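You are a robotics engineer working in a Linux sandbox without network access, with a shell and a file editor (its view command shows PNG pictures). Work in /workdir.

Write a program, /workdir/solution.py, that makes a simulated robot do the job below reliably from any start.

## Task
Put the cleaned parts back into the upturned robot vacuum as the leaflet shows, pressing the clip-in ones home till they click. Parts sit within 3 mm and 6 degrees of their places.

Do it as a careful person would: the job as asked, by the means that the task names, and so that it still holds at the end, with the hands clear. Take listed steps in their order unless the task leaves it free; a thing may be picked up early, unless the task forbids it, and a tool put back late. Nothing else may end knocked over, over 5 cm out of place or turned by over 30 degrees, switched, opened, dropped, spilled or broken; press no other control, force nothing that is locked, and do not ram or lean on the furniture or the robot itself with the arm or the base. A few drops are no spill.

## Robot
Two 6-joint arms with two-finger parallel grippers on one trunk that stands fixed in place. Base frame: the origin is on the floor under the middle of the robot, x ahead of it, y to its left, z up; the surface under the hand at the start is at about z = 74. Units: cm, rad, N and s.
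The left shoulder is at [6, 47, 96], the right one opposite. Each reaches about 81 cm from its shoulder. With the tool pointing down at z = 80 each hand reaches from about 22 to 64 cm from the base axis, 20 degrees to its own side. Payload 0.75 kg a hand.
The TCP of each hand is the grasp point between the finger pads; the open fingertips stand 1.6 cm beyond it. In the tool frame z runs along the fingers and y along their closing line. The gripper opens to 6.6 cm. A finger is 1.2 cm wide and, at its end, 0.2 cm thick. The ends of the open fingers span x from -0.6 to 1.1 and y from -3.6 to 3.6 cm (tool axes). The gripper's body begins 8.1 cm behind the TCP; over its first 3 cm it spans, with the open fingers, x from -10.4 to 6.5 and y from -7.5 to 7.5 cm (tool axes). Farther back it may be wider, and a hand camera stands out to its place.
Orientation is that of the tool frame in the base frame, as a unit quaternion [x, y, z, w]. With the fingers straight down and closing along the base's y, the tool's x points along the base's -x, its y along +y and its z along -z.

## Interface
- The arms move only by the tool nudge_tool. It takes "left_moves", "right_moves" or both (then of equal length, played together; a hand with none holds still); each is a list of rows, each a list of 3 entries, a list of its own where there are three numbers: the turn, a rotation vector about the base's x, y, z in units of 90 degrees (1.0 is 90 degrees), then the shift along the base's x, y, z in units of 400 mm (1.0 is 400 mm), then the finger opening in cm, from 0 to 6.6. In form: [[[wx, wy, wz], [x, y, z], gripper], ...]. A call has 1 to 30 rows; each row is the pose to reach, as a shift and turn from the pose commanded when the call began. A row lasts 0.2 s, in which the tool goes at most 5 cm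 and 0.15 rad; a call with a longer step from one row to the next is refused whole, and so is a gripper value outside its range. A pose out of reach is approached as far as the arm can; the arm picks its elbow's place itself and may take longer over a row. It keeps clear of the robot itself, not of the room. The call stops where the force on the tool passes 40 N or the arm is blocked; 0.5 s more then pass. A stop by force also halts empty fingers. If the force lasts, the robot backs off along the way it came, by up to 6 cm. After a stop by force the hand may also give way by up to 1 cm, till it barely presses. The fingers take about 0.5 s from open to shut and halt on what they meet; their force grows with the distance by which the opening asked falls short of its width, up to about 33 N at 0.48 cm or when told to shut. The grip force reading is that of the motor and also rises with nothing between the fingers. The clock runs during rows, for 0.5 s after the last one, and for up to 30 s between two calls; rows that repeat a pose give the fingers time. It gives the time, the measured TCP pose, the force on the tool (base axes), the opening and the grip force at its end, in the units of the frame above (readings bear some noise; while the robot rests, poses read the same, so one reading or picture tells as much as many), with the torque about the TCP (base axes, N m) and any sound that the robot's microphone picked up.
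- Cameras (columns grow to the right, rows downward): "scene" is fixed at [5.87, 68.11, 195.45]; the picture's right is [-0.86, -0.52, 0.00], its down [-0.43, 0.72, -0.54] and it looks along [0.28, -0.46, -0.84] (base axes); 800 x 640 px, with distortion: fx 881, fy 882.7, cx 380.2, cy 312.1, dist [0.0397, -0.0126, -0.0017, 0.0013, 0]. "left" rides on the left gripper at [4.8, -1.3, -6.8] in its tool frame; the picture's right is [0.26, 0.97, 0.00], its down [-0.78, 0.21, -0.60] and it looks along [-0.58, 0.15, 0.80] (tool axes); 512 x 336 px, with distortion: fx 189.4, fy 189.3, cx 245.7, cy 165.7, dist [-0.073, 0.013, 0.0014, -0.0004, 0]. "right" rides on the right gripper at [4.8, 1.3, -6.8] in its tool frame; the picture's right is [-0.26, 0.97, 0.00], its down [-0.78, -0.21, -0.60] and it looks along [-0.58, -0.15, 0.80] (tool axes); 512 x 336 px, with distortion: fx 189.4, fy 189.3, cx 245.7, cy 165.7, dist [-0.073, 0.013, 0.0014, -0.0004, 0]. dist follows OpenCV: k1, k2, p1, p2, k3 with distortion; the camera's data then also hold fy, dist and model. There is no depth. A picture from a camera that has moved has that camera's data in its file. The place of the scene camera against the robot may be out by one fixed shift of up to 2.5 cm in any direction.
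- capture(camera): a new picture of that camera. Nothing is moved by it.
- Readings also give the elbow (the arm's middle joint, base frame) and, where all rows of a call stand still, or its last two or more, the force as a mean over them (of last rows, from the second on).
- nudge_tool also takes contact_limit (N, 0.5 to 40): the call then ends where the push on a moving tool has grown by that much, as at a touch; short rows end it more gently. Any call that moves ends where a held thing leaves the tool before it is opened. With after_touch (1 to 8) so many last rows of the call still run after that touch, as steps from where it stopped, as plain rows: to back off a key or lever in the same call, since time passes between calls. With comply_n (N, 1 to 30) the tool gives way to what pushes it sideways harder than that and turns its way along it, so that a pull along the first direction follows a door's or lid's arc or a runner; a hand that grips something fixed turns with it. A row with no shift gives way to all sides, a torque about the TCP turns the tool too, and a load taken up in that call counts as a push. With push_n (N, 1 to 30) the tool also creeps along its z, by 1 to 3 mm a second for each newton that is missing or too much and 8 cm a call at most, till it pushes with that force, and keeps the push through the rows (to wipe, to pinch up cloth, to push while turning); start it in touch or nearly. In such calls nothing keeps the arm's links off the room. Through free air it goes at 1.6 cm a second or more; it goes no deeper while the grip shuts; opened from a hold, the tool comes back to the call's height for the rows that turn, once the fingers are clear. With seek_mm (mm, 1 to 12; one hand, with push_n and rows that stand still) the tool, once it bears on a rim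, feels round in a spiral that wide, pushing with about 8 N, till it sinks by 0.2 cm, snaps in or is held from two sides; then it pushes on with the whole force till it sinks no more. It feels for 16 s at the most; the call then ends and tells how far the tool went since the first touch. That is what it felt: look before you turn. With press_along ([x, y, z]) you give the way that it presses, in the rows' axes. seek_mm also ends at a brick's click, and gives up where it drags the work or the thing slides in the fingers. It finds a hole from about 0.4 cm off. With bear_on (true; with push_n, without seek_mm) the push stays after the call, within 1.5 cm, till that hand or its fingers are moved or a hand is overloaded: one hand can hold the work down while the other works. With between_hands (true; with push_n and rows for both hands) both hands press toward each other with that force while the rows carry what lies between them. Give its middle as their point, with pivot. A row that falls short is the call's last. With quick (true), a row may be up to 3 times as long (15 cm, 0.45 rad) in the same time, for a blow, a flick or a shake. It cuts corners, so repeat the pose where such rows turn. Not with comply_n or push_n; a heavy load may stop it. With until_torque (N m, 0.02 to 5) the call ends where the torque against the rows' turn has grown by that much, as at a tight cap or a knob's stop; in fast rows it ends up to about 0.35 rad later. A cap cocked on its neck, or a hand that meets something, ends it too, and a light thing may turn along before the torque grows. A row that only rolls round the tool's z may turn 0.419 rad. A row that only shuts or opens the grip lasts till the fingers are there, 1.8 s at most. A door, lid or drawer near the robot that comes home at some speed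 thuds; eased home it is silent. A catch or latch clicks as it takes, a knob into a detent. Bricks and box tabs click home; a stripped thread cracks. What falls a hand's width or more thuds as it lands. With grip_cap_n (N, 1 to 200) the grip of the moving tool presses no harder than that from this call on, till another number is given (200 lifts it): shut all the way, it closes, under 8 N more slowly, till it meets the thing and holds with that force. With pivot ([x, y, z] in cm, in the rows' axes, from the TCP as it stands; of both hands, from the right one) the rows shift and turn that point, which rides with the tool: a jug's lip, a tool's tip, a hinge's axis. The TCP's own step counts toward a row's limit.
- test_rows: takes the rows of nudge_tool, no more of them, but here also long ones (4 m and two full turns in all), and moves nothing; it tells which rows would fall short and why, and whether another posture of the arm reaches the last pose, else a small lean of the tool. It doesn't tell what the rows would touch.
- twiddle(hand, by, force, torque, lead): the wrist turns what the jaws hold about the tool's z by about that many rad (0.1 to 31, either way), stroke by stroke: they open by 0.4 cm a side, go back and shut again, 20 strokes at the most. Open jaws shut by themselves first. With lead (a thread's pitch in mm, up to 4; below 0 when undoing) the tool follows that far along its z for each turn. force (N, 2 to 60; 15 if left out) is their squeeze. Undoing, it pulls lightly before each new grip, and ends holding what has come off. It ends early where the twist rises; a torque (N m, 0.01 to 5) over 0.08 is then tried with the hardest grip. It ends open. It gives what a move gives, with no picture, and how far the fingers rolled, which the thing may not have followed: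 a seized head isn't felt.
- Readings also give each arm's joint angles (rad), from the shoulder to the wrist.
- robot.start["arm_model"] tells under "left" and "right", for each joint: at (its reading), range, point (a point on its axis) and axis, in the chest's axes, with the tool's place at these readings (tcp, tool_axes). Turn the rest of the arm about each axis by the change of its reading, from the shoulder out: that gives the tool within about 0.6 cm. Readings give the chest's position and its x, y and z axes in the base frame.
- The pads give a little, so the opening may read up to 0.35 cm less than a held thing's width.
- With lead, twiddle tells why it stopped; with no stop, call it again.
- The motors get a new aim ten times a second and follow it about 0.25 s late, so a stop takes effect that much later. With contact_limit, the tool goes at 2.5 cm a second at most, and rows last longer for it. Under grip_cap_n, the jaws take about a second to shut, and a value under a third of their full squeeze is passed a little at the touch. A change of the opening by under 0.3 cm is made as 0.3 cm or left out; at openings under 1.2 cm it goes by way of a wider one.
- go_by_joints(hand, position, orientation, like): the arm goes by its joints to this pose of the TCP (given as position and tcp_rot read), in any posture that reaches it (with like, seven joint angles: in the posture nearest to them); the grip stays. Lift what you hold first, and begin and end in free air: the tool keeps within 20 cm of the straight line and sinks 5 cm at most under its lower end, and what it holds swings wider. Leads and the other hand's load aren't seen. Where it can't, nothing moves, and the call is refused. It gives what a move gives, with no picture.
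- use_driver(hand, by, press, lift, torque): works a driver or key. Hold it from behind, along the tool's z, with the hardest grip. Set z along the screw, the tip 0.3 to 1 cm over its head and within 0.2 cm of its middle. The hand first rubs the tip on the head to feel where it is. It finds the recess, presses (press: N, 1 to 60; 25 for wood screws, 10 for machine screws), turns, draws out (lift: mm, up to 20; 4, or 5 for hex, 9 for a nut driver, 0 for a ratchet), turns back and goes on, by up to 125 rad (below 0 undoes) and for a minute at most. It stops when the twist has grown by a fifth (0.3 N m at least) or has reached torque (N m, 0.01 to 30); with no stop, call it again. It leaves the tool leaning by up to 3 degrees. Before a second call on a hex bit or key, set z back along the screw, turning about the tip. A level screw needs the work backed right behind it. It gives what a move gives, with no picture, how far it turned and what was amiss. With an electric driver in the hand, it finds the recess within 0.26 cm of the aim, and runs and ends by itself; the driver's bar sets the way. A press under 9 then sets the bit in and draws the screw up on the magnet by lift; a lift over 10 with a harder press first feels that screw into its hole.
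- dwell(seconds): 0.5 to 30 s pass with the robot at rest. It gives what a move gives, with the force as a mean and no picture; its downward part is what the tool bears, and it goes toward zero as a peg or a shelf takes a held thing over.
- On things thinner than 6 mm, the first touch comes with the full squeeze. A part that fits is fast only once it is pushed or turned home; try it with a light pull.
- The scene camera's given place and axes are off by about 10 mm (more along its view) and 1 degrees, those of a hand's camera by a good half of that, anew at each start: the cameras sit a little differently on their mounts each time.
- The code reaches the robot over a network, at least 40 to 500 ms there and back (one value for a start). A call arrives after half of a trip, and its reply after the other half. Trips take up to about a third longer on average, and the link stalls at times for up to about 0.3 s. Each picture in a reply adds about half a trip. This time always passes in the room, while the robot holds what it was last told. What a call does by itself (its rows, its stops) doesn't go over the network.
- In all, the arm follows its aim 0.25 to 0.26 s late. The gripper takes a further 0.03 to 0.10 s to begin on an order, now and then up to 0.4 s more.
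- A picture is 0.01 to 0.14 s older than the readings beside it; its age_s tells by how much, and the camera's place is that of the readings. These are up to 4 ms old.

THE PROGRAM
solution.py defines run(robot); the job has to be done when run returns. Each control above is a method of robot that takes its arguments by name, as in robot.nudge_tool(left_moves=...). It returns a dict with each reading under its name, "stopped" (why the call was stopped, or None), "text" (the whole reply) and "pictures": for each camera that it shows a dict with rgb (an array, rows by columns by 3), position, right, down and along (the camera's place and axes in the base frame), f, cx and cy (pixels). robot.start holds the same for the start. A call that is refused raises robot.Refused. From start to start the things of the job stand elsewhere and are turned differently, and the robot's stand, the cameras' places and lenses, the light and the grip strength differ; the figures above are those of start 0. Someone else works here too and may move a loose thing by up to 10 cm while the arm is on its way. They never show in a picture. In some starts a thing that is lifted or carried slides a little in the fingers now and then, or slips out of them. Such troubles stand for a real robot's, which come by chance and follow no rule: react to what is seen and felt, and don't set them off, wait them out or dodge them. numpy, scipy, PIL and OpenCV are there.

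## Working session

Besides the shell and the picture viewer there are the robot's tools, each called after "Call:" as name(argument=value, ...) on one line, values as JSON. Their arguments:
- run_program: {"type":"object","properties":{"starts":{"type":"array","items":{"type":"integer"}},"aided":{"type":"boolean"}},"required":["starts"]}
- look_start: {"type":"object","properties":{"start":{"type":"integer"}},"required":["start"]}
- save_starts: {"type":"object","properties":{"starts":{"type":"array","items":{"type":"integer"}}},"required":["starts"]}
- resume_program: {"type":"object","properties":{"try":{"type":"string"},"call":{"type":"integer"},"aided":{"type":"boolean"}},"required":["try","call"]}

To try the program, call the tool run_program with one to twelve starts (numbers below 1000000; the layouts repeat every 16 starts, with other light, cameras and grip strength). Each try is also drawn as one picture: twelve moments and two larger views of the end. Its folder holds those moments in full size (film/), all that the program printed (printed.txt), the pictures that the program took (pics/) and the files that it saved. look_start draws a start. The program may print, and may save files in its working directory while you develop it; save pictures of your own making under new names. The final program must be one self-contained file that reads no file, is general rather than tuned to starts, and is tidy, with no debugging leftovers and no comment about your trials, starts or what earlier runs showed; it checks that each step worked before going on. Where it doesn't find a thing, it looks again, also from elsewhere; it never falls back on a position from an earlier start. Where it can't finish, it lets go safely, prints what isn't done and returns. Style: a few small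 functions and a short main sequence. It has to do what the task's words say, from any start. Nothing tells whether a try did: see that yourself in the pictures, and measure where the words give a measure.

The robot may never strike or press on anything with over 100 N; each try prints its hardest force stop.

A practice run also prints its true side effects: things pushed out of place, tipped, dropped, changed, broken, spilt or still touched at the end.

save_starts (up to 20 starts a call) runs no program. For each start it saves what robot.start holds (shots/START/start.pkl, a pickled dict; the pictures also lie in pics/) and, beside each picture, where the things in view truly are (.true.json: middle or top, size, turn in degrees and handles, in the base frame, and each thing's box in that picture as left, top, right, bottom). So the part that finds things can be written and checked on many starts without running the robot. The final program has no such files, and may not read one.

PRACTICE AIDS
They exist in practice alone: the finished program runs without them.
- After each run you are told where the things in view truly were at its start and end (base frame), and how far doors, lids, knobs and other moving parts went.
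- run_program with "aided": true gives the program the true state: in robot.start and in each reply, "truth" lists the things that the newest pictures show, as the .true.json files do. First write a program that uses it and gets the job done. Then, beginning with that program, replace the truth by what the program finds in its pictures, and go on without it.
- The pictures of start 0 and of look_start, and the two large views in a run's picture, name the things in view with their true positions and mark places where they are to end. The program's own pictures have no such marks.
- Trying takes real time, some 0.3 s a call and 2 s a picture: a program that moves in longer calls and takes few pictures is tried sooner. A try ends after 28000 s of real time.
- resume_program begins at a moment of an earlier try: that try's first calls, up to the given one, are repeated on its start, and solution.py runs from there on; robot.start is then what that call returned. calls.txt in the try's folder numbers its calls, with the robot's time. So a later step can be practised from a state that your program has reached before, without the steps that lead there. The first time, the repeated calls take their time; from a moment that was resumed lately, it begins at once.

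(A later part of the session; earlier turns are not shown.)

```bash
cd /workdir; cat src/k_main.py
```

```text
# ---------------------------------------------------------------- the job

SHIFTS = np.array([far * spin(Z, turn)[:3, 0] for far in (4, 7, 10, 13) for turn in range(0, 360, 20)])


def room_after(bench, part, place, shifts):
    """How much room a part at a place on the table would have after each of these shifts."""
    body = apply(place, lattice(*[np.linspace(-0.5, 0.5, 5)] * 2, (0, 1)) * part.kind.size) * [1, 1, 0] + (TABLE + 0.9) * Z
    return bench.room(body + shifts[..., None, :], part).min(-1)


def resting_spots(bench, part):
    """Places where a part can be put down to be taken another way or by the other hand; none out by the leaflet."""
    kind, room = part.kind, np.hypot(*part.kind.size[:2]) / 2 + 1
    spots = lattice(np.arange(20, bench.deck[0, 3] + 13, 3.9), steps(78, 3.9), [TABLE])
    spots = spots[(bench.inset(spots) > room - 2) & (STAND.room(spots + 7 * Z) > room) & (bench.room(spots + 0.9 * Z, part) > room + 0.5)]
    places = [pose(spot) @ spin(Z, turn) @ rest for spot in spots[::1 + len(spots) // 70] for turn in range(0, 360, 30) for rest in kind.rests]
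    if part.on_table and len(spots) < 8:
        shifts = SHIFTS[(bench.inset(part.top + SHIFTS) > 2) & (STAND.room(part.top + SHIFTS) > room)]
        places += [pose(shift) @ part.place for shift in shifts[room_after(bench, part, part.place, shifts) > 1.5]]
    if kind is WHEEL:
        places += [bench.deck @ pose((x, -6.4, 0)) @ spin(Z, turn) for x in (-8.3, 8.3) for turn in (90, 270)]
    return places


def goals_of(bench, step, seat=None):
    return [raised((bench.seat(step) if seat is None else seat) @ spin(Z, turn), step.release) for turn in step.kind.turns]


def choose_route(bench, step, part, shunned):
    """The hand and grasp for the next move, where it takes the part, and its turn if that is into the bay."""
    goals, spots = goals_of(bench, step), resting_spots(bench, part)
    if part.fall:
        edges, spots = ([spot @ T for spot in spots if spot[2, 2] > 0.99 for T in lies] for lies in (part.fall.edges, [part.fall.rest]))
        route = plan_route(part.fall, part.place, edges, spots, bench.obstacles(part), shunned)
    else:
        route = plan_route(step.kind, part.place, goals, spots, bench.obstacles(part), shunned)
    if route:
        side, grasp, place = route[0]
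        return side, grasp, place, next((turn for turn, goal in zip(step.kind.turns, goals) if goal is place), None)


def has_route(bench, step, part, shift):
    place, part.place = part.place, pose(shift) @ part.place
    move, part.place = choose_route(bench, step, part, []), place
    return move is not None


def choose_drag(bench, step, part):
    """The shift over the table that best brings a part within reach and clear of its neighbours."""
    room = room_after(bench, part, part.place, SHIFTS[:, None] * np.linspace(0, 1, 6)[:, None])
    cost = reach_costs(part.fall or part.kind, [pose(shift) @ part.place for shift in SHIFTS])
    cost = (cost + reach_costs(part.fall or part.kind, goals_of(bench, step)).min(0).clip(max=8)).min(1)
    cost += 0.15 * np.linalg.norm(SHIFTS, axis=1) + (3 - room[:, -1]).clip(0) + 20 * (min(room[0, 0], 0.8) - room.min(1)).clip(0)
    cost += (8 - STAND.room(part.top + SHIFTS + 4 * Z)).clip(0)
    cost[bench.inset(part.top + SHIFTS) < 1] = np.inf
    shifts = [SHIFTS[k] for k in np.argsort(cost)[:16] if cost[k] < cost.min() + 5]
    if not shifts:
        raise Trouble(f"no way was found to bring the {part.kind.name} to its place")
    return max(shifts, key=lambda shift: sum(has_route(bench, step, part, share * shift) for share in (0.7, 1)))


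def far_off(bench):
    """Whether the cassette's bay lies at the very end of the arms' reach."""
    seat = next(bench.seat(step) for step in STEPS if step.kind is CASSETTE)
    return max(reach_costs(step.kind, goals_of(bench, step, seat @ step.seat)).min() for step in STEPS if step.within) > 1.7


def look_at_bay(bench, step, part):
    """A close picture of a part's bay, and its seat there."""
    side = next(arm.side for arm in bench.arms.values() if not arm.parked)
    picture, = photograph(bench, side, [apply(bench.seat(step), step.rim * Z)], 17) or [bench.use(side).look()]
    find_deck_again(bench, picture, step)
    return picture, bench.seat(step, part.place)


def turn_on_stub(bench, step, part):
    """By how many degrees a brush has turned on its round stub."""
    picture, seat = look_at_bay(bench, step, part)
    fit = picture.search(step.kind.shape, raised(seat, 0.1), lying(seat, 0.3), 0.3, steps(40, 5), bench.hiders(picture, part))
    part.place = fit.place if fit.quality > 0.6 * step.kind.usual else seat
    return abs(heading(inv(seat) @ part.place))


def lies_in_bay(bench, step, part):
    """Look how a part lies that was let go at its bay: level in it, on its rim or with one side down."""
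    kind, (picture, seat) = step.kind, look_at_bay(bench, step, part)
    starts = [seat, raised(seat, step.rim / 2), raised(seat, step.rim), part.place]
    for way, share in [(way, share) for way in (X, -X, Y, -Y) for share in (0.5, 1)]:
        half = np.abs(way) @ kind.corners[-1]
        tilt = min(np.degrees(np.arctan(share * step.rim / half / 2)), 25)
        starts.append(seat @ pose(0.4 * way + (step.rim - half * np.sin(np.radians(tilt))) * Z) @ spin(np.cross(way, Z), tilt))
    hiders = [(step.walls, seat, 0.0)] + bench.hiders(picture, part)
    fits = [picture.fit(kind.shape, start, loose(0.25, 2.5), hiders, (8, 5, 3, 2)) for start in starts]
    fits.append(picture.search(kind.shape, raised(seat, step.rim), loose(0.25, 2.5), 3, steps(24, 6), hiders))
    for fit in fits:
        fit.quality *= not wrong_face(kind, fit.place, picture)
    if kind is FOAM:    # its edges hardly show at the bottom of the cassette
        fits[0].quality = max(fits[0].quality, 0.45)
    fit = max(fits, key=lambda fit: fit.quality * min(1, fit.amount / 25) + 0.06 * (fit is fits[0]) - 0.06 * (fit is fits[-1]))
    part.place = fit.place
    if fit.quality < 0.5 * kind.usual:
        part.lose()
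        return False
    return (apply(inv(seat) @ fit.place, kind.corners) - kind.corners)[:, 2].max() < 0.6


def roomy_spot(bench, load):
    """The place on the table that a part came from, or one close by if it may have been leaning on something there."""
    shifts = np.r_[[0 * Z], SHIFTS[bench.inset(load.origin[:3, 3] + SHIFTS) > 2]]
    tools = np.array([pose(shift) for shift in shifts]) @ load.origin @ load.grasp.tool
    cost = strain(load.arm.side, tools) + crowding(tools, np.full(len(tools), load.grasp.release), bench.obstacles())
    cost += 0.3 * np.linalg.norm(shifts, axis=1) + 4 * (2 - room_after(bench, load.part, load.origin, shifts)).clip(0)
    return pose(shifts[cost.argmin()]) @ load.origin


def free_hands(bench, step):
    """Put back what is still held after trouble. What has slipped out over its bay may lie in it."""
    load = bench.load
    if load and load.arm.least_width is not None:
        if load.tipped and bench.ground(load.origin[:3, 3]) == TABLE:
            load.origin = roomy_spot(bench, load)
        put_down(bench, load.origin)
    elif load:
        part, bench.load = load.part, None
        part.place, part.at_bay = load.place, np.linalg.norm((load.place - bench.seat(step))[:2, 3]) < max(2, 0.3 * part.kind.size[0])
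        if not part.at_bay:
            part.lose()


def take_up(bench, step, part, shunned):
    """Get the part into a hand. Gives the move that it was taken for, or None if it is to be looked at again."""
    bench.bed(part)
    for _ in range(3):
        move = choose_route(bench, step, part, shunned)
        if move is None:
            return drag(bench, part, choose_drag(bench, step, part)) if part.on_table else rub(bench, step, part)
        shunned.append(move[:2])
        if pick(bench, move[0], part, move[1]):
            return move
        shunned.pop()
        if part.place is None:
            return None


def bring(bench, step, part, shunned):
    """Move the part once: into its bay, or to where it can be taken better."""
    locate(bench, part)
    move = take_up(bench, step, part, shunned)
    if move is not None and move[3] is None:
        put_down(bench, move[2])
        shunned.pop()
    elif move is not None:
        insert(bench, step, move[3])
        part.at_bay = True


def send_home(bench, step, part, troubles):
    part.at_bay = False
    if step.kind is BRUSH and troubles < 5 and turn_on_stub(bench, step, part) > 4.5:
        raise Trouble("the side brush has turned on its stub")
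    for _ in range(2):
        if press(bench, step, part):
            return
        if not lies_in_bay(bench, step, part):
            raise Trouble(f"the {part.kind.name} lies askew")
    if step.kind in PLATES and troubles < 3:
        part.place = raised(bench.seat(step, part.place), step.rim)
        raise Trouble(f"the {part.kind.name} does not click in, and may be upside down")
    print(f"the {part.kind.name} lies in its place, but was not felt to go home")


def do_step(bench, step):
    part = next(part for part in bench.parts if part.kind is step.kind and not part.seated)
    shunned, troubles, bench.earlier_clicks = [], 0, max(bench.earlier_clicks, bench.clicks)
    if step.kind is CASSETTE and far_off(bench):
        pull_vacuum(bench, step)
    for _ in range(26):
        try:
            free_hands(bench, step)
            if part.at_bay:
                send_home(bench, step, part, troubles)
                part.seated = True
                return
            bring(bench, step, part, shunned)
        except Trouble as trouble:
            print(trouble)
            troubles += 1
            if troubles > 7:
                break
    raise Trouble(f"the {step.kind.name} could not be brought to its place")


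def leave(bench, step):
    """Put down what a hand still holds, and take both hands away."""
    for action in (lambda: free_hands(bench, step), lambda: bench.load and let_go(bench), *(arm.park for arm in bench.arms.values())):
        try:
            action()
        except Trouble as trouble:
            print(trouble)


def run(robot):
    bench, left = Bench([Arm(robot, side) for side in SHOULDER]), list(STEPS)
    try:
        bench.deck = bench.home = calibrate(bench.arms.values())
        for _ in range(2):
            if any(part.place is None for part in bench.parts):
                survey(bench)
        bench.mark_bounds()
        while left:
            do_step(bench, left[0])
            left.pop(0)
    except Trouble as trouble:
        print(f"Stopped: {trouble}. Not done: {', '.join(step.kind.name for step in left)}.")
    leave(bench, (left or STEPS)[0])
```

```bash
cd /workdir; cat src/i_find.py; cat src/g_plan.py
```

```text
# ---------------------------------------------------------------- finding the parts

CELL = 0.3


class Part:
    """A part and where it lies; None while that is not known."""

    def __init__(self, kind):
        self.kind, self.place, self.last_seen = kind, None, None
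        self.at_bay = self.seated = False

    def lose(self):
        self.last_seen, self.place = self.place[:3, 3], None

    @property
    def on_table(self):
        return self.place is not None and self.kind.heights(self.place)[0] < TABLE + 2.5

    @property
    def fall(self):
        return next((fall for fall in self.kind.falls if fall.rest[2, :3] @ self.place[2, :3] > 0.9), None)

    @property
    def top(self):
        """A point in the middle of the side that is up."""
        if self.place[2, 2] > 0.7:
            return apply(self.place, self.kind.size * Z)
        return np.r_[apply(self.place, self.kind.size * Z / 3)[:2], self.kind.heights(self.place)[1]]


class Bench:
    """What is known of the table: the vacuum, the parts, and the lines round all that lay on it at first."""

    def __init__(self, arms):
        self.arms, self.deck, self.home = {arm.side: arm for arm in arms}, None, None
        self.parts, self.load, self.bounds, self.surveys = [Part(step.kind) for step in STEPS], None, None, 0
        self.handled = set()        # the kinds that have been in a hand, and so may have fallen over
        self.earlier_clicks = 0     # those of the steps before the present one

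    def use(self, side):
        """Hand over to this arm, with the other one out of its way."""
        for arm in self.arms.values():
            if arm.side != side:
                arm.park()
        return self.arms[side]

    def holder(self, step):
        return next((part for part in self.parts if part.kind is step.within), None)

    def seat(self, step, like=None):
        """Where a step's part is to sit; of the two ways round, the one that is more like the given pose."""
        seat = (self.holder(step).place if step.within else self.deck) @ step.seat
        return seat if like is None or like[:3, 0] @ seat[:3, 0] > 0 or len(step.kind.turns) == 1 else seat @ spin(Z, 180)

    def lies(self, kind):
        """The ways that a part may lie, each with how much better than an upright one it has to fit."""
        return [(rest, 0) for rest in kind.rests] + [(fall.rest, 0.1) for fall in kind.falls if kind in self.handled - PLATES]

    def obstacles(self, *but):
        return [(HULL, self.deck)] + [(part.kind.shape, part.place) for part in self.parts if part.place is not None and part not in but]

    def room(self, points, *but):
        return np.min([shape.room(apply(inv(place), points)) for shape, place in self.obstacles(*but)], axis=0)

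    def hiders(self, picture, *but):
        return [(shape, T, 0.0) for shape, T in self.obstacles(*but)[1:] if np.linalg.norm(T[:3, 3] - picture.place[:3, 3]) < 50]

    def bed(self, part):
        """A plate that has turned over seems to lie too low. Fingers that went so deep would take its rim, and not tell it by the width."""
        if part.kind in PLATES & self.handled and abs(part.place[2, 2]) > 0.99:
            part.place = raised(part.place, max(0, self.ground(part.place[:3, 3]) - part.kind.heights(part.place)[0]))

    def mark_bounds(self):
        shapes = [(CASING, self.deck), *self.obstacles()[1:]]
        self.bounds = ConvexHull(np.vstack([apply(place, shape.rows[:, :3])[:, :2] for shape, place in shapes])).equations

    def inset(self, points):
        """How far the table surely reaches all round these points."""
        return -(points[..., :2] @ self.bounds[:, :2].T + self.bounds[:, 2]).max(-1)

    def ground(self, point):
        """The height of the table or the deck under a point."""
        return TABLE + DECK_HEIGHT * (np.linalg.norm(point[:2] - self.deck[:2, 3]) < RADIUS + 0.8)

    @property
    def clicks(self):
        """How many catches have been heard to take, less those that have popped out again."""
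        return sum(arm.clicks for arm in self.arms.values())

    @property
    def clicked(self):
        return self.clicks > self.earlier_clicks

    @property
    def casing(self):
        return [(CASING, self.deck, 0.0)]


def resting(kind, place):
    """The information matrix for a loose part: level on the table, but maybe propped up on the vacuum."""
    return lying(place) if kind.heights(place)[0] < TABLE + 2.5 else loose((1, 1, 0.4), (5, 5, 8), place)


def top_view(pictures, points, hiders):
    """For each picture, which of these points it shows from above, their colours, and how much they count."""
    for picture in pictures:
        steep = unit(picture.place[:3, 3] - points)[:, 2]
        near = np.flatnonzero(steep > 0.6)
        seen, px = picture.shows(points[near], hiders)
        x, y = np.round(px[seen]).astype(int).T
        yield near[seen], picture.rgb[y, x], np.float32(steep[near[seen]] ** 6)


def tone_map(views, tone, grid):
    """How much each place has the tone. A dark part, unlike a shadow or the floor, is also much darker than what lies around it."""
    sums = np.zeros((3, grid.size // 3))
    for cells, rgb, weight in views:
        sums[:, cells] += weight * np.array([likeness(rgb, TONES[tone], 1.3)[0], rgb.mean(1), np.ones(len(rgb))])
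    like, grey = np.float32(sums[:2] / (sums[2] + 1e-6)).reshape(2, *grid.shape[:2])
    around = cv2.morphologyEx(cv2.GaussianBlur(grey, (0, 0), 1), cv2.MORPH_CLOSE, cv2.getStructuringElement(cv2.MORPH_ELLIPSE, (33, 33)))
    return like * np.clip((0.75 - grey / (around + 0.05)) / 0.3, 0, 1) if tone == DARK else like


def footprint(size, turn):
    """A template that asks for a rectangle's tone within it and against that tone around it."""
    line = steps(np.ceil((np.hypot(*size) / 2 + 1.5) / CELL) * CELL, CELL)
    out = (np.abs(apply(spin(Z, -turn), lattice(line, line, [0]))[:, :2]) - np.array(size) / 2).max(1).reshape(len(line), -1)
    inner, ring = out < 0, (out > 0.5) & (out < 1.4)
    return np.float32(inner / inner.sum() - ring / ring.sum())


def candidates(kind, rest, tones, grid, count):
    """Places where the map of the kind's tone looks most like its footprint."""
    size = np.abs(rest[:2, :3]) @ (kind.blob or kind.size)
    turns = np.arange(0, 180, 12)
    scores = np.array([cv2.filter2D(tones, -1, footprint(size, turn), borderType=cv2.BORDER_REPLICATE) for turn in turns])
    best = scores.max(0)
    for _ in range(count):
        at = np.unravel_index(best.argmax(), best.shape)
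        if best[at] < 0.08:
            return
        yield pose(grid[at]) @ spin(Z, turns[scores[:, at[0], at[1]].argmax()]) @ rest
        best[np.linalg.norm(grid - grid[at], axis=-1) < max(size) / 2 + 1] = 0


def good_views(kind, place, pictures, hiders):
    """The pictures that show most of a part, the best first."""
    points = apply(place, lattice(*[np.linspace(-0.5, 0.5, 3)] * 2, (0.5, 1)) * kind.size)
    shares = [picture.shows(points, hiders)[0].mean() for picture in pictures]
    worth = [share ** 2 * unit(p.place[:3, 3] - place[:3, 3])[2] / np.linalg.norm(p.place[:3, 3] - place[:3, 3])
             for p, share in zip(pictures, shares)]
    return [pictures[k] for k in np.argsort(worth)[::-1] if shares[k] > 0.6 and worth[k] > 0.4 * max(worth)][:3]


def shades(picture, place, points):
    """How bright these points of a part look; not a number where the picture doesn't show them."""
    seen, px = picture.shows(apply(place, points))
    return np.where(seen, picture.sample(px[None])[0].mean(1), np.nan)


def floor_label(place, pictures):
    """How little blue the floor looks in the cassette's half for the filters, which bears a white label."""
    points, blue = apply(place, lattice(steps(2, 0.5) + 2.93, steps(1.5, 0.5), [0.3])), [0.5]
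    for picture in pictures:
        seen, px = picture.shows(points, [(CASSETTE.shape, place, 0.0)])
        blue += list(likeness(picture.sample(px[None])[0], TONES[STEEL], 1.3)[0][seen])
    return -np.mean(blue)


def lettering(place, pictures):
    """How much ink the battery's label has in the half where its long word should stand."""
    points = lattice(np.arange(-1.8, -0.25, 0.1), (-0.55, -0.1, 0, 0.1, 0.55), [2.03])
    columns = np.vstack([shades(picture, place, points).reshape(-1, 5) for picture in pictures])
    ink = 1 - columns[:, 1:4].mean(1) / columns[:, ::4].mean(1)
    return np.mean([0.2, *ink[np.isfinite(ink)]])


def vanes(place, pictures):
    """How sharply a roller's vanes show along the V that they should form."""
    x, turn = np.meshgrid(steps(5.5, 0.25), steps(44, 4))
    turn = np.radians(turn + 3.2 * (np.abs(x) - 2.8))
    points = np.stack([x, 1.25 * np.sin(turn), 1.4 + 1.25 * np.cos(turn)], -1).reshape(-1, 3)
    jumps = [np.diff(np.log(0.02 + shades(picture, place, points)).reshape(x.shape), axis=0) for picture in pictures]
    return np.nan_to_num(np.vstack(jumps)).clip(-0.15, 0.15).mean(1).var()


WAY_ROUND = {CASSETTE: floor_label, BATTERY: lettering, GREEN_ROLLER: vanes, RED_ROLLER: vanes}


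def examine(kind, place, pictures, hiders, span=0.6, turns=(0,)):
    """Fit a part in the picture that shows it best, and judge that fit by the others too. None if none shows it."""
    views = good_views(kind, place, pictures, hiders)
    if not views:
        return None
    fit = views[0].search(kind.shape, place, resting(kind, place), span, turns, hiders)
    fits = [fit] + [picture.fit(kind.shape, fit.place, lying(fit.place, 0.25, 2), hiders, (4, 3, 2)) for picture in views[1:]]
    fit.quality = sum(f.quality * f.amount for f in fits) / (sum(f.amount for f in fits) + 1e-6) / kind.usual
    if kind in WAY_ROUND and place[2, 2] > 0.7:
        fit.place = max(fit.place, fit.place @ spin(Z, 180), key=lambda place: WAY_ROUND[kind](place, views))
    return fit


def overlap(kind, place, other):
    points = apply(inv(other.place) @ place, lattice(*[(-0.3, 0, 0.3)] * 2, [0.5]) * kind.size)
    return np.any(np.all(np.abs(points - other.kind.size * Z / 2) < other.kind.size / 2 + [0, 0, 1], axis=1))


PLAIN_FACES = {BATTERY: [-1], PLEATED: [-1], CASSETTE: [-1], BRUSH: [1], LID: [1, -1]}


def wrong_face(kind, place, picture):
    """Whether the face that is up is plain where it should not be, or the reverse. That also tells the lid from the open cassette."""
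    up = round(place[2, 2])
    seen, px = picture.shows(apply(place, lattice(*[steps(0.7, 0.2)] * 2, [up > 0]) * kind.corners[-1]))
    if kind not in PLAIN_FACES or not up or not seen.any():
        return False
    rgb = picture.sample(px[None])[0][seen]
    plain = rgb.mean(1).std() < 0.2 * rgb.mean() and likeness(rgb, TONES[kind.tone], 1.7)[0].mean() > 0.75
    return plain != (up in PLAIN_FACES[kind])


def stands_out(bench, kind, place, picture):
    """Whether a fit on the deck rests there and covers some of the plain deck, so that it isn't just a dark bay."""
    points = apply(place, lattice(*[np.linspace(-0.4, 0.4, 5)] * 2, (0.2, 0.8)) * kind.size)
    eye, local = (apply(inv(bench.deck), p) for p in (picture.place[:3, 3], points))
    behind = eye + (local - eye) * eye[2] / (eye[2] - local[:, 2:])
    plain = np.all([(np.abs(behind[:, :2] - np.mean(bay, 1)) > np.ptp(bay, axis=1) / 2 + 0.3).any(1) for bay in BAYS], axis=0)
    seen, px = picture.shows(points[plain])
    covered = likeness(picture.sample(px[None])[0], TONES[DARK], 1.3)[0][seen] if seen.any() else np.zeros(1)
    return kind.tone != DARK or (local[:, 2].min() < 2.2 and plain.mean() > 0.3 and covered.mean() > 0.6)


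def sightings(bench, kinds, pictures, ground):
    """Fits for parts of these kinds that lie on the table, or on the deck if that is the ground."""
    eyes, views = np.array([picture.place[:2, 3] for picture in pictures]), {}
    xs, ys = (np.arange(low - 24, high + 30, CELL) for low, high in zip(eyes.min(0), eyes.max(0)))
    grid = lattice(xs, ys, [ground]).reshape(len(xs), len(ys), 3)
    free = bench.room(grid + 0.9 * Z) > 0.3
    for kind, rest, handicap in [(kind, *lie) for kind in kinds for lie in bench.lies(kind)]:
        height = round(np.abs(rest[2, :3]) @ kind.size - 0.3)
        if height not in views:
            views[height] = list(top_view(pictures, grid.reshape(-1, 3) + height * Z, bench.casing))
        span, turns, tones = 1.2, kind.doubt(rest), free * tone_map(views[height], kind.tone, grid)
        if kind in bench.handled:
            span, turns = 2 if ground == TABLE else 3.5, range(0, 180 if round(rest[2, 2]) else 360, 7)
            tones *= (grid[..., 0] < bench.deck[0, 3] + 18) | (bench.inset(grid) > -2)      # the leaflet's pictures look like parts
        for place in candidates(kind, rest, tones, grid, 4 if kind.tone != DARK else 16 if handicap else 8):
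            fit = examine(kind, place, pictures, bench.casing, span, turns)
            if fit is not None and fit.quality > 0.65 + handicap and bench.ground(fit.place[:3, 3]) == ground:
                fit.quality, view = fit.quality - handicap, good_views(kind, place, pictures, bench.casing)[0]
                if not (kind in bench.handled and wrong_face(kind, fit.place, view)):
                    if ground == TABLE or stands_out(bench, kind, fit.place, view):
                        yield fit, kind


def take_stock(bench, pictures):
    """Bring the loose parts' places up to date, and look for those whose place isn't known."""
    for part in bench.parts:
        if part.on_table:
            fit = examine(part.kind, part.place, pictures, bench.casing + bench.hiders(pictures[0], part))
            if fit is not None and fit.quality > 0.55:
                part.place = fit.place
            elif fit is not None:
                part.lose()
    missing = [part for part in bench.parts if part.place is None]
    fallen = {part.kind for part in missing if part.last_seen is not None and part.last_seen[2] > TABLE + 3}
    found = [*sightings(bench, {part.kind for part in missing}, pictures, TABLE), *sightings(bench, fallen, pictures, TABLE + DECK_HEIGHT)]
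    for fit, kind in sorted(found, key=lambda pair: -pair[0].quality):
        wanted = [part for part in missing if part.kind is kind and part.place is None]
        if wanted and not any(overlap(kind, fit.place, other) for other in bench.parts if other.place is not None):
            wanted[0].place = fit.place
    return found


def photograph(bench, side, targets, distance):
    """Pictures of these points, from above."""
    arm, pictures = bench.use(side), []
    arm.opening = WIDE
    for target in targets:
        choices = [arm.facing(target, distance + more, 0, pitch) for more in (0, 7) for pitch in (5, 15, 25, 35, 45, -10, -25)]
        choices = [T for T in choices if strain(side, T) < 6 and STAND.room(apply(T, np.r_[BODY, finger_points(WIDE)])).min() > 2]
        if choices:
            arm.travel(choices[0])
            pictures.append(arm.look())
    return pictures


def survey(bench):
    """Look over the whole table on both sides of the vacuum; each later time from closer by and from other places."""
    pictures, again = [], bench.surveys > 0
    middle = bench.deck[:3, 3] - DECK_HEIGHT * Z + again * 3 * NOISE[bench.surveys] * [1, 1, 0]
    around = [(x, y) for k, y in enumerate((52, 36, 21)) for x in (-15, 2, 19)[::1 - 2 * (k % 2)]] + [(-19, 5)]
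    for side in SHOULDER:
        pictures += photograph(bench, side, [middle + (x, -MIRROR[side] * y, 0) for x, y in around], 25 if again else 30)
    bench.surveys += 1
    take_stock(bench, pictures)


def nearer_side(point):
    return "left" if point[1] > 0 else "right"


def look_around(bench, point, offsets, distance):
    pictures = photograph(bench, nearer_side(point), np.array(offsets) + (*point[:2], bench.ground(point)), distance)
    if pictures:
        take_stock(bench, pictures)


def locate(bench, part):
    """Look where a part lies now. What has gone from its place is sought close by, and this part then all over the table."""
    if part.on_table:
        look_around(bench, part.place[:3, 3], [(0, 0, 0)], 22)
    for other in bench.parts:
        for offsets in ([(0, 0, 0)], [(6, 8, 0), (6, -8, 0), (-7, 0, 0)]):
            if other.place is None and other.last_seen is not None:
                look_around(bench, other.last_seen, offsets, 26)
        if other is not part:
            other.last_seen = None
    if part.place is None:
        survey(bench)
    if part.place is None:
        part.at_bay = part.kind in bench.handled    # it may have dropped in
        raise Trouble(f"the {part.kind.name} was not found")


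# ---------------------------------------------------------------- choosing grasps and routes

LIMITS = np.array([(-2.2, -1.6, 0.55, -1.7, 0.3, -2.9), (2.2, 1.18, 2.7, 1.7, 2.1, 2.9)])
EASY = np.array([(-1.8, -1.0, 1.0, -0.8, 0.7, -2.4), (1.8, 0.85, 2.4, 0.8, 1.8, 2.4)])
STAND = Shape().block((-40, 17.7), both(70), (60, 82.4))
for shoulder in SHOULDER.values():
    STAND.drum(pose(shoulder), 9.5, (-20, 0), 0, ANY)
HULL = Shape().drum(pose(), RADIUS + 0.7, (-DECK_HEIGHT, 0.05), 0, ANY)
BODY = np.r_[lattice((-0.5, 3.3), np.linspace(-7.4, 7.4, 5), (-8, -11)), lattice((-8.3, -4.5), (-3.3, 0, 3.3), (-8.3, -11)),
             lattice((-10.4,), (-3, 0, 3), (-11, -14)), lattice((6.4,), (-3, 0, 3), (-7.5, -9)), lattice((4.8,), (-3, 0, 3), (-6.2,)),
             lattice((-4, 4), (-4, 4), (-15, -20))]


def finger_points(openings):
    cuts = [(TIP, -0.2, 0.85, 0.2), (0.9, -0.45, 1.0, 0.5), (0.1, -0.7, 1.15, 0.85), (-0.9, -1.05, 1.35, 1.3),
            (-2.4, -1.6, 1.8, 2.0), (-4, -2.2, 2.9, 2.3), (-6.5, -2.9, 2.9, 2.3)]
    shut = np.array([(x, k * (y + 1e-6), z) for z, x0, x1, thick in cuts for x in (x0, x1) for y in (0, thick) for k in (-1, 1)])
    return shut + np.multiply.outer(openings, np.sign(shut) * Y / 2)


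def strain(side, T):
    """How awkward tool poses are for an arm and its camera; infinite where it can't take them."""
    q = inverse(side, T)
    over = np.maximum((q - EASY[1]) / (LIMITS[1] - EASY[1]), (q - EASY[0]) / (LIMITS[0] - EASY[0])).clip(0)
    tilt = np.degrees(np.arccos(np.clip(-T[..., 2, 2], -1, 1)))
    sight = np.degrees(np.arcsin(np.clip(T[..., 2, :3] @ unit(np.array([4.5, 0, -8.4])), -1, 1)))
    cost = 3 * (over ** 2).sum(-1) + (tilt / 40) ** 2 + (np.maximum(52 - sight, 0) / 25) ** 2
    lowest = T[..., 2, 3] + (T[..., 2, :3] @ BODY.T).min(-1)
    return np.where((over.max(-1) < 1) & (tilt < 58) & (lowest > TABLE + 0.5), cost, np.inf)


def clearance(points, obstacles):
    """For each set of points, the least room to the table, the robot's stand and the obstacles (shape, place)."""
    room = np.minimum(points[..., 2] - TABLE, STAND.room(points))
    for shape, place in obstacles:
        local = apply(inv(place), points)
        near = np.linalg.norm(local, axis=-1) < shape.extent() + 3
        room[near] = np.minimum(room[near], shape.room(local[near]))
    return room.min(-1)


def crowding(tools, openings, obstacles):
    """A cost for the hand at these poses and on its way down to them; infinite where it would hit something."""
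    fingers, body = ((points @ np.swapaxes(tools[:, :3, :3], 1, 2) + tools[:, None, :3, 3]) for points in (finger_points(openings), BODY))
    near = clearance(np.concatenate([fingers, fingers + 1.5 * Z, fingers + 3 * Z], 1), obstacles)
    far, stand = clearance(body, obstacles), np.minimum(STAND.room(fingers).min(1), STAND.room(body).min(1) - 0.8)
    return np.where((near < 0.03) | (far < 0.5), np.inf, 4 * (0.3 - near).clip(0) + 0.5 * (2 - far).clip(0) + 4 * (2 - stand).clip(0))


def reach_costs(kind, places):
    """For each place of the part (rows), the cost of holding it there with each arm and grasp (columns)."""
    grasps, costs = np.array([grasp.tool for grasp in kind.grasps]), []
    for some in np.array_split(places, 1 + len(places) // 30):
        tools = some[:, None] @ grasps
        above = tools + (pose(5 * Z) - pose())
        costs.append(np.hstack([strain(side, tools) + np.where(np.isfinite(strain(side, above)), 0, np.inf) for side in SHOULDER]))
    return np.vstack(costs)


def plan_route(kind, start, goals, spots, obstacles, shunned=()):
    """The cheapest way to one of the goals, if need be with stops at spots: a list of (side, grasp, place to put it)."""
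    holds = [(side, grasp) for side in SHOULDER for grasp in kind.grasps]
    places = [start, *goals, *spots]
    cost = reach_costs(kind, places) + [grasp.cost / 2 for _, grasp in holds]
    cost[0] += [3 * sum(side == s and apart(grasp.tool, g.tool)[1] < 20 for s, g in shunned) for side, grasp in holds]
    cost[1:1 + len(goals)] += [25 * grasp.rough for _, grasp in holds]
    unchecked, legs = set(range(len(places))), 3 if spots else 1
    for _ in range(150):
        fresh = {place for leg in cheapest_route(cost, len(goals), legs) for place in leg[::2]} & unchecked
        if not fresh:
            break
        for place in fresh:
            usable = np.flatnonzero(np.isfinite(cost[place]))
            grasps = [holds[hold][1] for hold in usable]
            openings = [grasp.release if 0 < place <= len(goals) else grasp.opening for grasp in grasps]
            tools = places[place] @ np.array([grasp.tool for grasp in grasps])
            itself = [(kind.shape, places[place])] if isinstance(kind, Kind) else []    # a fall's grasps span the whole part
            cost[place, usable] += crowding(tools, openings, obstacles + itself)
        unchecked -= fresh
    cost[list(unchecked)] = np.inf
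    return [(*holds[hold], places[to]) for _, hold, to in cheapest_route(cost, len(goals), legs)]


def cheapest_route(cost, goals, legs):
    """Legs (from, hold, to) from place 0 to one of the next so many places."""
    left, choices, route, at = np.r_[np.inf, np.zeros(goals), np.full(len(cost) - goals - 1, np.inf)], [], [], 0
    for _ in range(legs):
        onward = cost + left[:, None]
        total = cost + onward.min(0) + 5
        choices.append((total.min(1) < left, total.argmin(1), onward.argmin(0)))
        left = np.minimum(left, total.min(1))
    for better, hold, to in choices[::-1]:
        if better[at]:
            route.append((at, hold[at], to[hold[at]]))
            at = route[-1][2]
    return route
```

```bash
cd /workdir; cat dev/trace.py dev/hooks.py dev/exp8.py dev/margins.py; ls runs | tail -30
```

```text
# ======== dev tracing
import traceback
def fmt(T): x=untwist(T); return ('%s %s'%(x[:3].round(2).tolist(),np.degrees(x[3:]).round(1).tolist())).replace(',','')
STATE={}
def truth_of(kind,near):
    for l in LOG[::-1]:
        c=[t for t in l['r'].get('truth',[]) if t['name'].split()[-1]==kind.name.split()[-1] and (t['name'].split()[0]==kind.name.split()[0] or 'filter' not in t['name'])]
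        v=[t for t in l['r'].get('truth',[]) if t['name']=='robot vacuum']
        if c and v:
            D=pose(v[0]['centre'][:2]+[81.])@spin(Z,v[0]['yaw']); t=min(c,key=lambda t:np.linalg.norm(np.array(t['centre'])-near))
            return 'TRUE deck xy %s foot %.1f yaw %.0f tilt %s vac %s %s'%(apply(inv(D),t['centre'])[:2].round(1),t['foot_top_z'][0]-81,(t['yaw']-v[0]['yaw']+180)%360-180,t['tilt'],v[0]['centre'][:2],v[0]['yaw'])
        if l['call']=='capture': return ''
    return ''
def wrap(owner,name,after):
    f=globals()[name] if owner is None else getattr(owner,name)
    def g(*a,**k):
        n=NCALL[0]; r=f(*a,**k); msg=after(r,*a,**k)
        if msg: note(name,'n%d'%(NCALL[0]-n),' '.join(msg.split()))
        return r
    if owner is None: globals()[name]=g
    else: setattr(owner,name,g)
def tiltof(T): return int(round(np.degrees(np.arccos(-T[2,2]))*(1 if T[2,0]>0 else -1)))
def snap(b): LOG[-1]['bench']=dict(deck=b.deck,home=b.home,bounds=b.bounds,parts=[(p.kind.name,p.place,p.seated) for p in b.parts],arms={s:(a.zero,a.mount) for s,a in b.arms.items()})
wrap(None,'drag',lambda r,b,part,by:'%s by %s %s'%(part.kind.name,by,truth_of(part.kind,part.last_seen)))
wrap(None,'rub',lambda r,b,step,part:'%s %s'%(part.kind.name,truth_of(part.kind,b.seat(step)[:3,3])))
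wrap(None,'pull_vacuum',lambda r,b,step:'%.1f cm %.0f deg'%apart(b.home,b.deck))
wrap(None,'choose_route',lambda r,b,step,part,sh:snap(b) or 'NONE %s at %s'%(part.kind.name,part.place[:3,3]) if r is None else snap(b) or '%s %s w%.1f tilt %d/%d turn %s from %s to %s'%(step.kind.name,r[0],r[1].width,tiltof(part.place@r[1].tool),tiltof(r[2]@r[1].tool),r[3],part.place[:2,3].round(),r[2][:2,3].round()))
def lastcap(): return [l for l in LOG if l['call']=='capture'][-1]
def _chk(r,load,picture=None,hiders=(),margin=0):
    lastcap().setdefault('fits',[]).append((load.part.kind.name,r.place))
    return 'q%.2f w%.2f held %s'%(r.quality/load.part.kind.usual,load.arm.width,fmt(load.held@load.grasp.tool))
wrap(Load,'check',_chk)
def _dk(r,b,p,step):
    lastcap().setdefault('fits',[]).append(('deck',r.place)); old=STATE.get('deck',b.deck); STATE['deck']=b.deck
    rel=''
    if b.load:
        rel='| rel '+fmt(inv(b.seat(step))@b.load.place@(spin(Z,180) if (inv(b.seat(step))@b.load.place)[0,0]<0 else np.eye(4)))+' '+truth_of(step.kind,b.load.place[:3,3]).split(' vac')[0]
    return 'q%.2f a%.0f d %s %s'%(r.quality,r.amount,untwist(inv(old)@b.deck)[:3].round(2),rel)
wrap(None,'find_deck_again',_dk)
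def _fa(r,b,p,part):
    lastcap().setdefault('fits',[]).append((part.kind.name,part.place)); return None if r else 'NOT FOUND'
wrap(None,'find_again',_fa)
wrap(Arm,'lower',lambda r,a,goal,point=TIP*Z:'above %.2f off %s rot %s F %s'%(r,(apply(a.tool,point)-apply(goal,point))[:2],np.degrees(untwist(a.tool@inv(goal))[3:]).round(1),a.force))
wrap(Arm,'approach',lambda r,a,goal,pts,w:'%s rot %s'%((apply(a.tool,pts)-apply(goal,pts)).mean(0),np.degrees(untwist(a.tool@inv(goal))[3:]).round(1)))
wrap(Arm,'lean',lambda r,a,f:'%s tip %s F %s'%(f[2],apply(a.tool,TIP*Z),a.force))
def _in(r,b,step,part):
    if part.place is None: return 'LOST '+truth_of(step.kind,part.last_seen)
    lastcap().setdefault('fits',[]).append((part.kind.name,part.place)); return '%s %s %s'%(r,fmt(inv(b.seat(step,part.place))@part.place),truth_of(step.kind,part.place[:3,3]))
wrap(None,'lies_in_bay',_in)
wrap(None,'press',lambda r,b,step,part:('HOME' if r else 'NOT HOME')+' clicked %s'%b.clicked)
wrap(None,'take_stock',lambda r,b,P:[p.kind.name for p in b.parts if p.place is None] and 'missing %s'%[p.kind.name for p in b.parts if p.place is None])
_send2=Arm.send
def send2(self,poses,**o):
    n=len(LOG); ok=_send2(self,poses,**o); r=LOG[-1]['r']
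    if not ok: note('STOP',r['stopped'],[(k,v) for k,v in r.items() if 'reach' in k])
    for l in LOG[n:]:
        if 'heard' in l['r']: note('HEARD',l['r']['heard'],'F',self.force)
    return ok
Arm.send=send2


# ======== dev hooks
import pickle, time
np.set_printoptions(precision=2, suppress=True, linewidth=200)
LOG = []
NCALL = [0]
def note(*a):
    _print('[%d]' % NCALL[0], *a, file=TRACE, flush=True)
TRACE = open('trace.txt', 'w'); _print = print
def print(*a, **k): note('!!', *a)
class Spy:
    def __init__(s, robot): s._r = robot
    def __getattr__(s, k):
        v = getattr(s._r, k)
        if k in ('start', 'Refused') or not callable(v): return v
        def call(**kw):
            r = v(**kw); NCALL[0] += 1
            keep = {a: b for a, b in r.items() if a not in ('pictures',)}
            if k == 'capture':
                d = dict(list(r['pictures'].values())[0]); d['png'] = cv2.imencode('.png', np.asarray(d.pop('rgb')))[1].tobytes(); keep['pic'] = d
            LOG.append(dict(n=NCALL[0], call=k, args=kw, r=keep)); return r
        return call
_look = Arm.look
def look(self):
    p = _look(self); LOG[-1].update(side=self.side, place=p.place.copy(), tool=self.tool, w=self.width, white=np.percentile(self.whites[:25], 65, axis=0)); p.n = NCALL[0]; return p
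Arm.look = look
_send = Arm.send
def send(self, path, **o):
    ok = _send(self, path, **o); LOG[-1].update(side=self.side, q=self.q.copy(), tool=self.tool, slack=self.slack.copy()); return ok
Arm.send = send
def save(): pickle.dump(LOG, open('log.pkl', 'wb'))


# ======== dev: the real run, traced
import resource
def print(*a,**k): note('!!',*a); _print('[%d]'%NCALL[0],*a)
wrap(None,'turn_on_stub',lambda r,b,step,part:lastcap().setdefault('fits',[]).append((part.kind.name,part.place)) or '%.1f %s'%(r,fmt(inv(b.seat(step,part.place))@part.place)))
wrap(None,'survey',lambda r,b:snap(b) or 'deck %s %.1f'%(b.deck[:3,3],heading(b.deck)))
_run=run
def run(robot):
    try: _run(Spy(robot))
    except Exception: note(traceback.format_exc()); _print('CRASH')
    finally: save(); note('END cpu',time.process_time(),'MB',resource.getrusage(0).ru_maxrss//1024)
# margins.py RUNGLOB : quality of the close looks before each pick
from lib import *
import re,collections
out=[]
for d in sorted(sum((glob.glob('/workdir/runs/%s'%g) for g in sys.argv[1:]),[])):
    run=d.split('/')[-1]; L=load(run); T=open(d+'/trace.txt').read().split('\n')
    routes=[(int(t[1:t.index(']')]),t) for t in T if ' choose_route ' in t and 'NONE' not in t]
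    seen=collections.Counter()
    for n0,t in routes:
        l=next((x for x in L if x['n']>n0 and x['call']=='capture'),None)
        if l is None or not l.get('fits') or l['fits'][0][0]=='deck' or l['n'] in seen: continue
        seen[l['n']]=1; nm,F=l['fits'][0]
        if F is None or nm not in t: continue
        seen[nm]+=1
        if seen[nm]>7: continue
        b=bench_at(L,n0); p=logpic(l); kind=KINDS[nm]
        part=min((q for q in b.parts if q.kind is kind and q.place is not None),key=lambda q:np.linalg.norm((q.place-F)[:3,3])); T0=part.place
        hiders=b.casing+b.hiders(p,part)
        on_deck=np.abs(apply(inv(b.deck)@T0,kind.corners[::2])[:,2]).max()<.3
        info=lying(T0) if part.on_table else loose((0.3,0.3,0.06),(0.3,0.3,3),T0) if on_deck else loose(.3,3)
        turns=range(-90,90,10) if kind is CASTER and T0[2,2]>.99 else (-5,0,5)
        f=p.search(kind.shape,T0,info,.9,turns,hiders,6)
        # the same look where nothing lies
        g=max((p.search(kind.shape,pose(s)@T0,info,.9,turns[:3],hiders,3) for s in (np.array(s)*(kind.size[0]/2+2.5) for s in [T0[:3,1]*[1,1,0],-T0[:3,1]*[1,1,0]])),key=lambda f:f.quality)
        out.append((nm+(' (deck)' if not part.on_table else ''),run,l['n'],f.quality/kind.usual,*apart(T0,f.place),g.quality/kind.usual))
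pickle.dump(out,open('/tmp/margins.pkl','wb'))
for nm in sorted({o[0] for o in out}):
    O=sorted((o for o in out if o[0]==nm),key=lambda o:o[3]); q=np.array([o[3] for o in O]); g=np.array([o[6] for o in O])
    print('%-24s n%3d med %.2f  off-target med %.2f max %.2f | lowest'%(nm,len(O),np.median(q),np.median(g),g.max()),['%s@%d q%.2f d%.1f'%(o[1][-3:],o[2],o[3],o[4]) for o in O[:5]])
026_start2
026_start3
027_start2
027_start3
028_start12
028_start2
029_start128
029_start129
029_start131
029_start132
029_start133
029_start134
029_start135
029_start136
029_start137
029_start138
029_start139
029_start140
030_start141
030_start142
030_start143
030_start144
030_start145
030_start146
030_start147
030_start148
030_start149
030_start150
030_start151
030_start153
```

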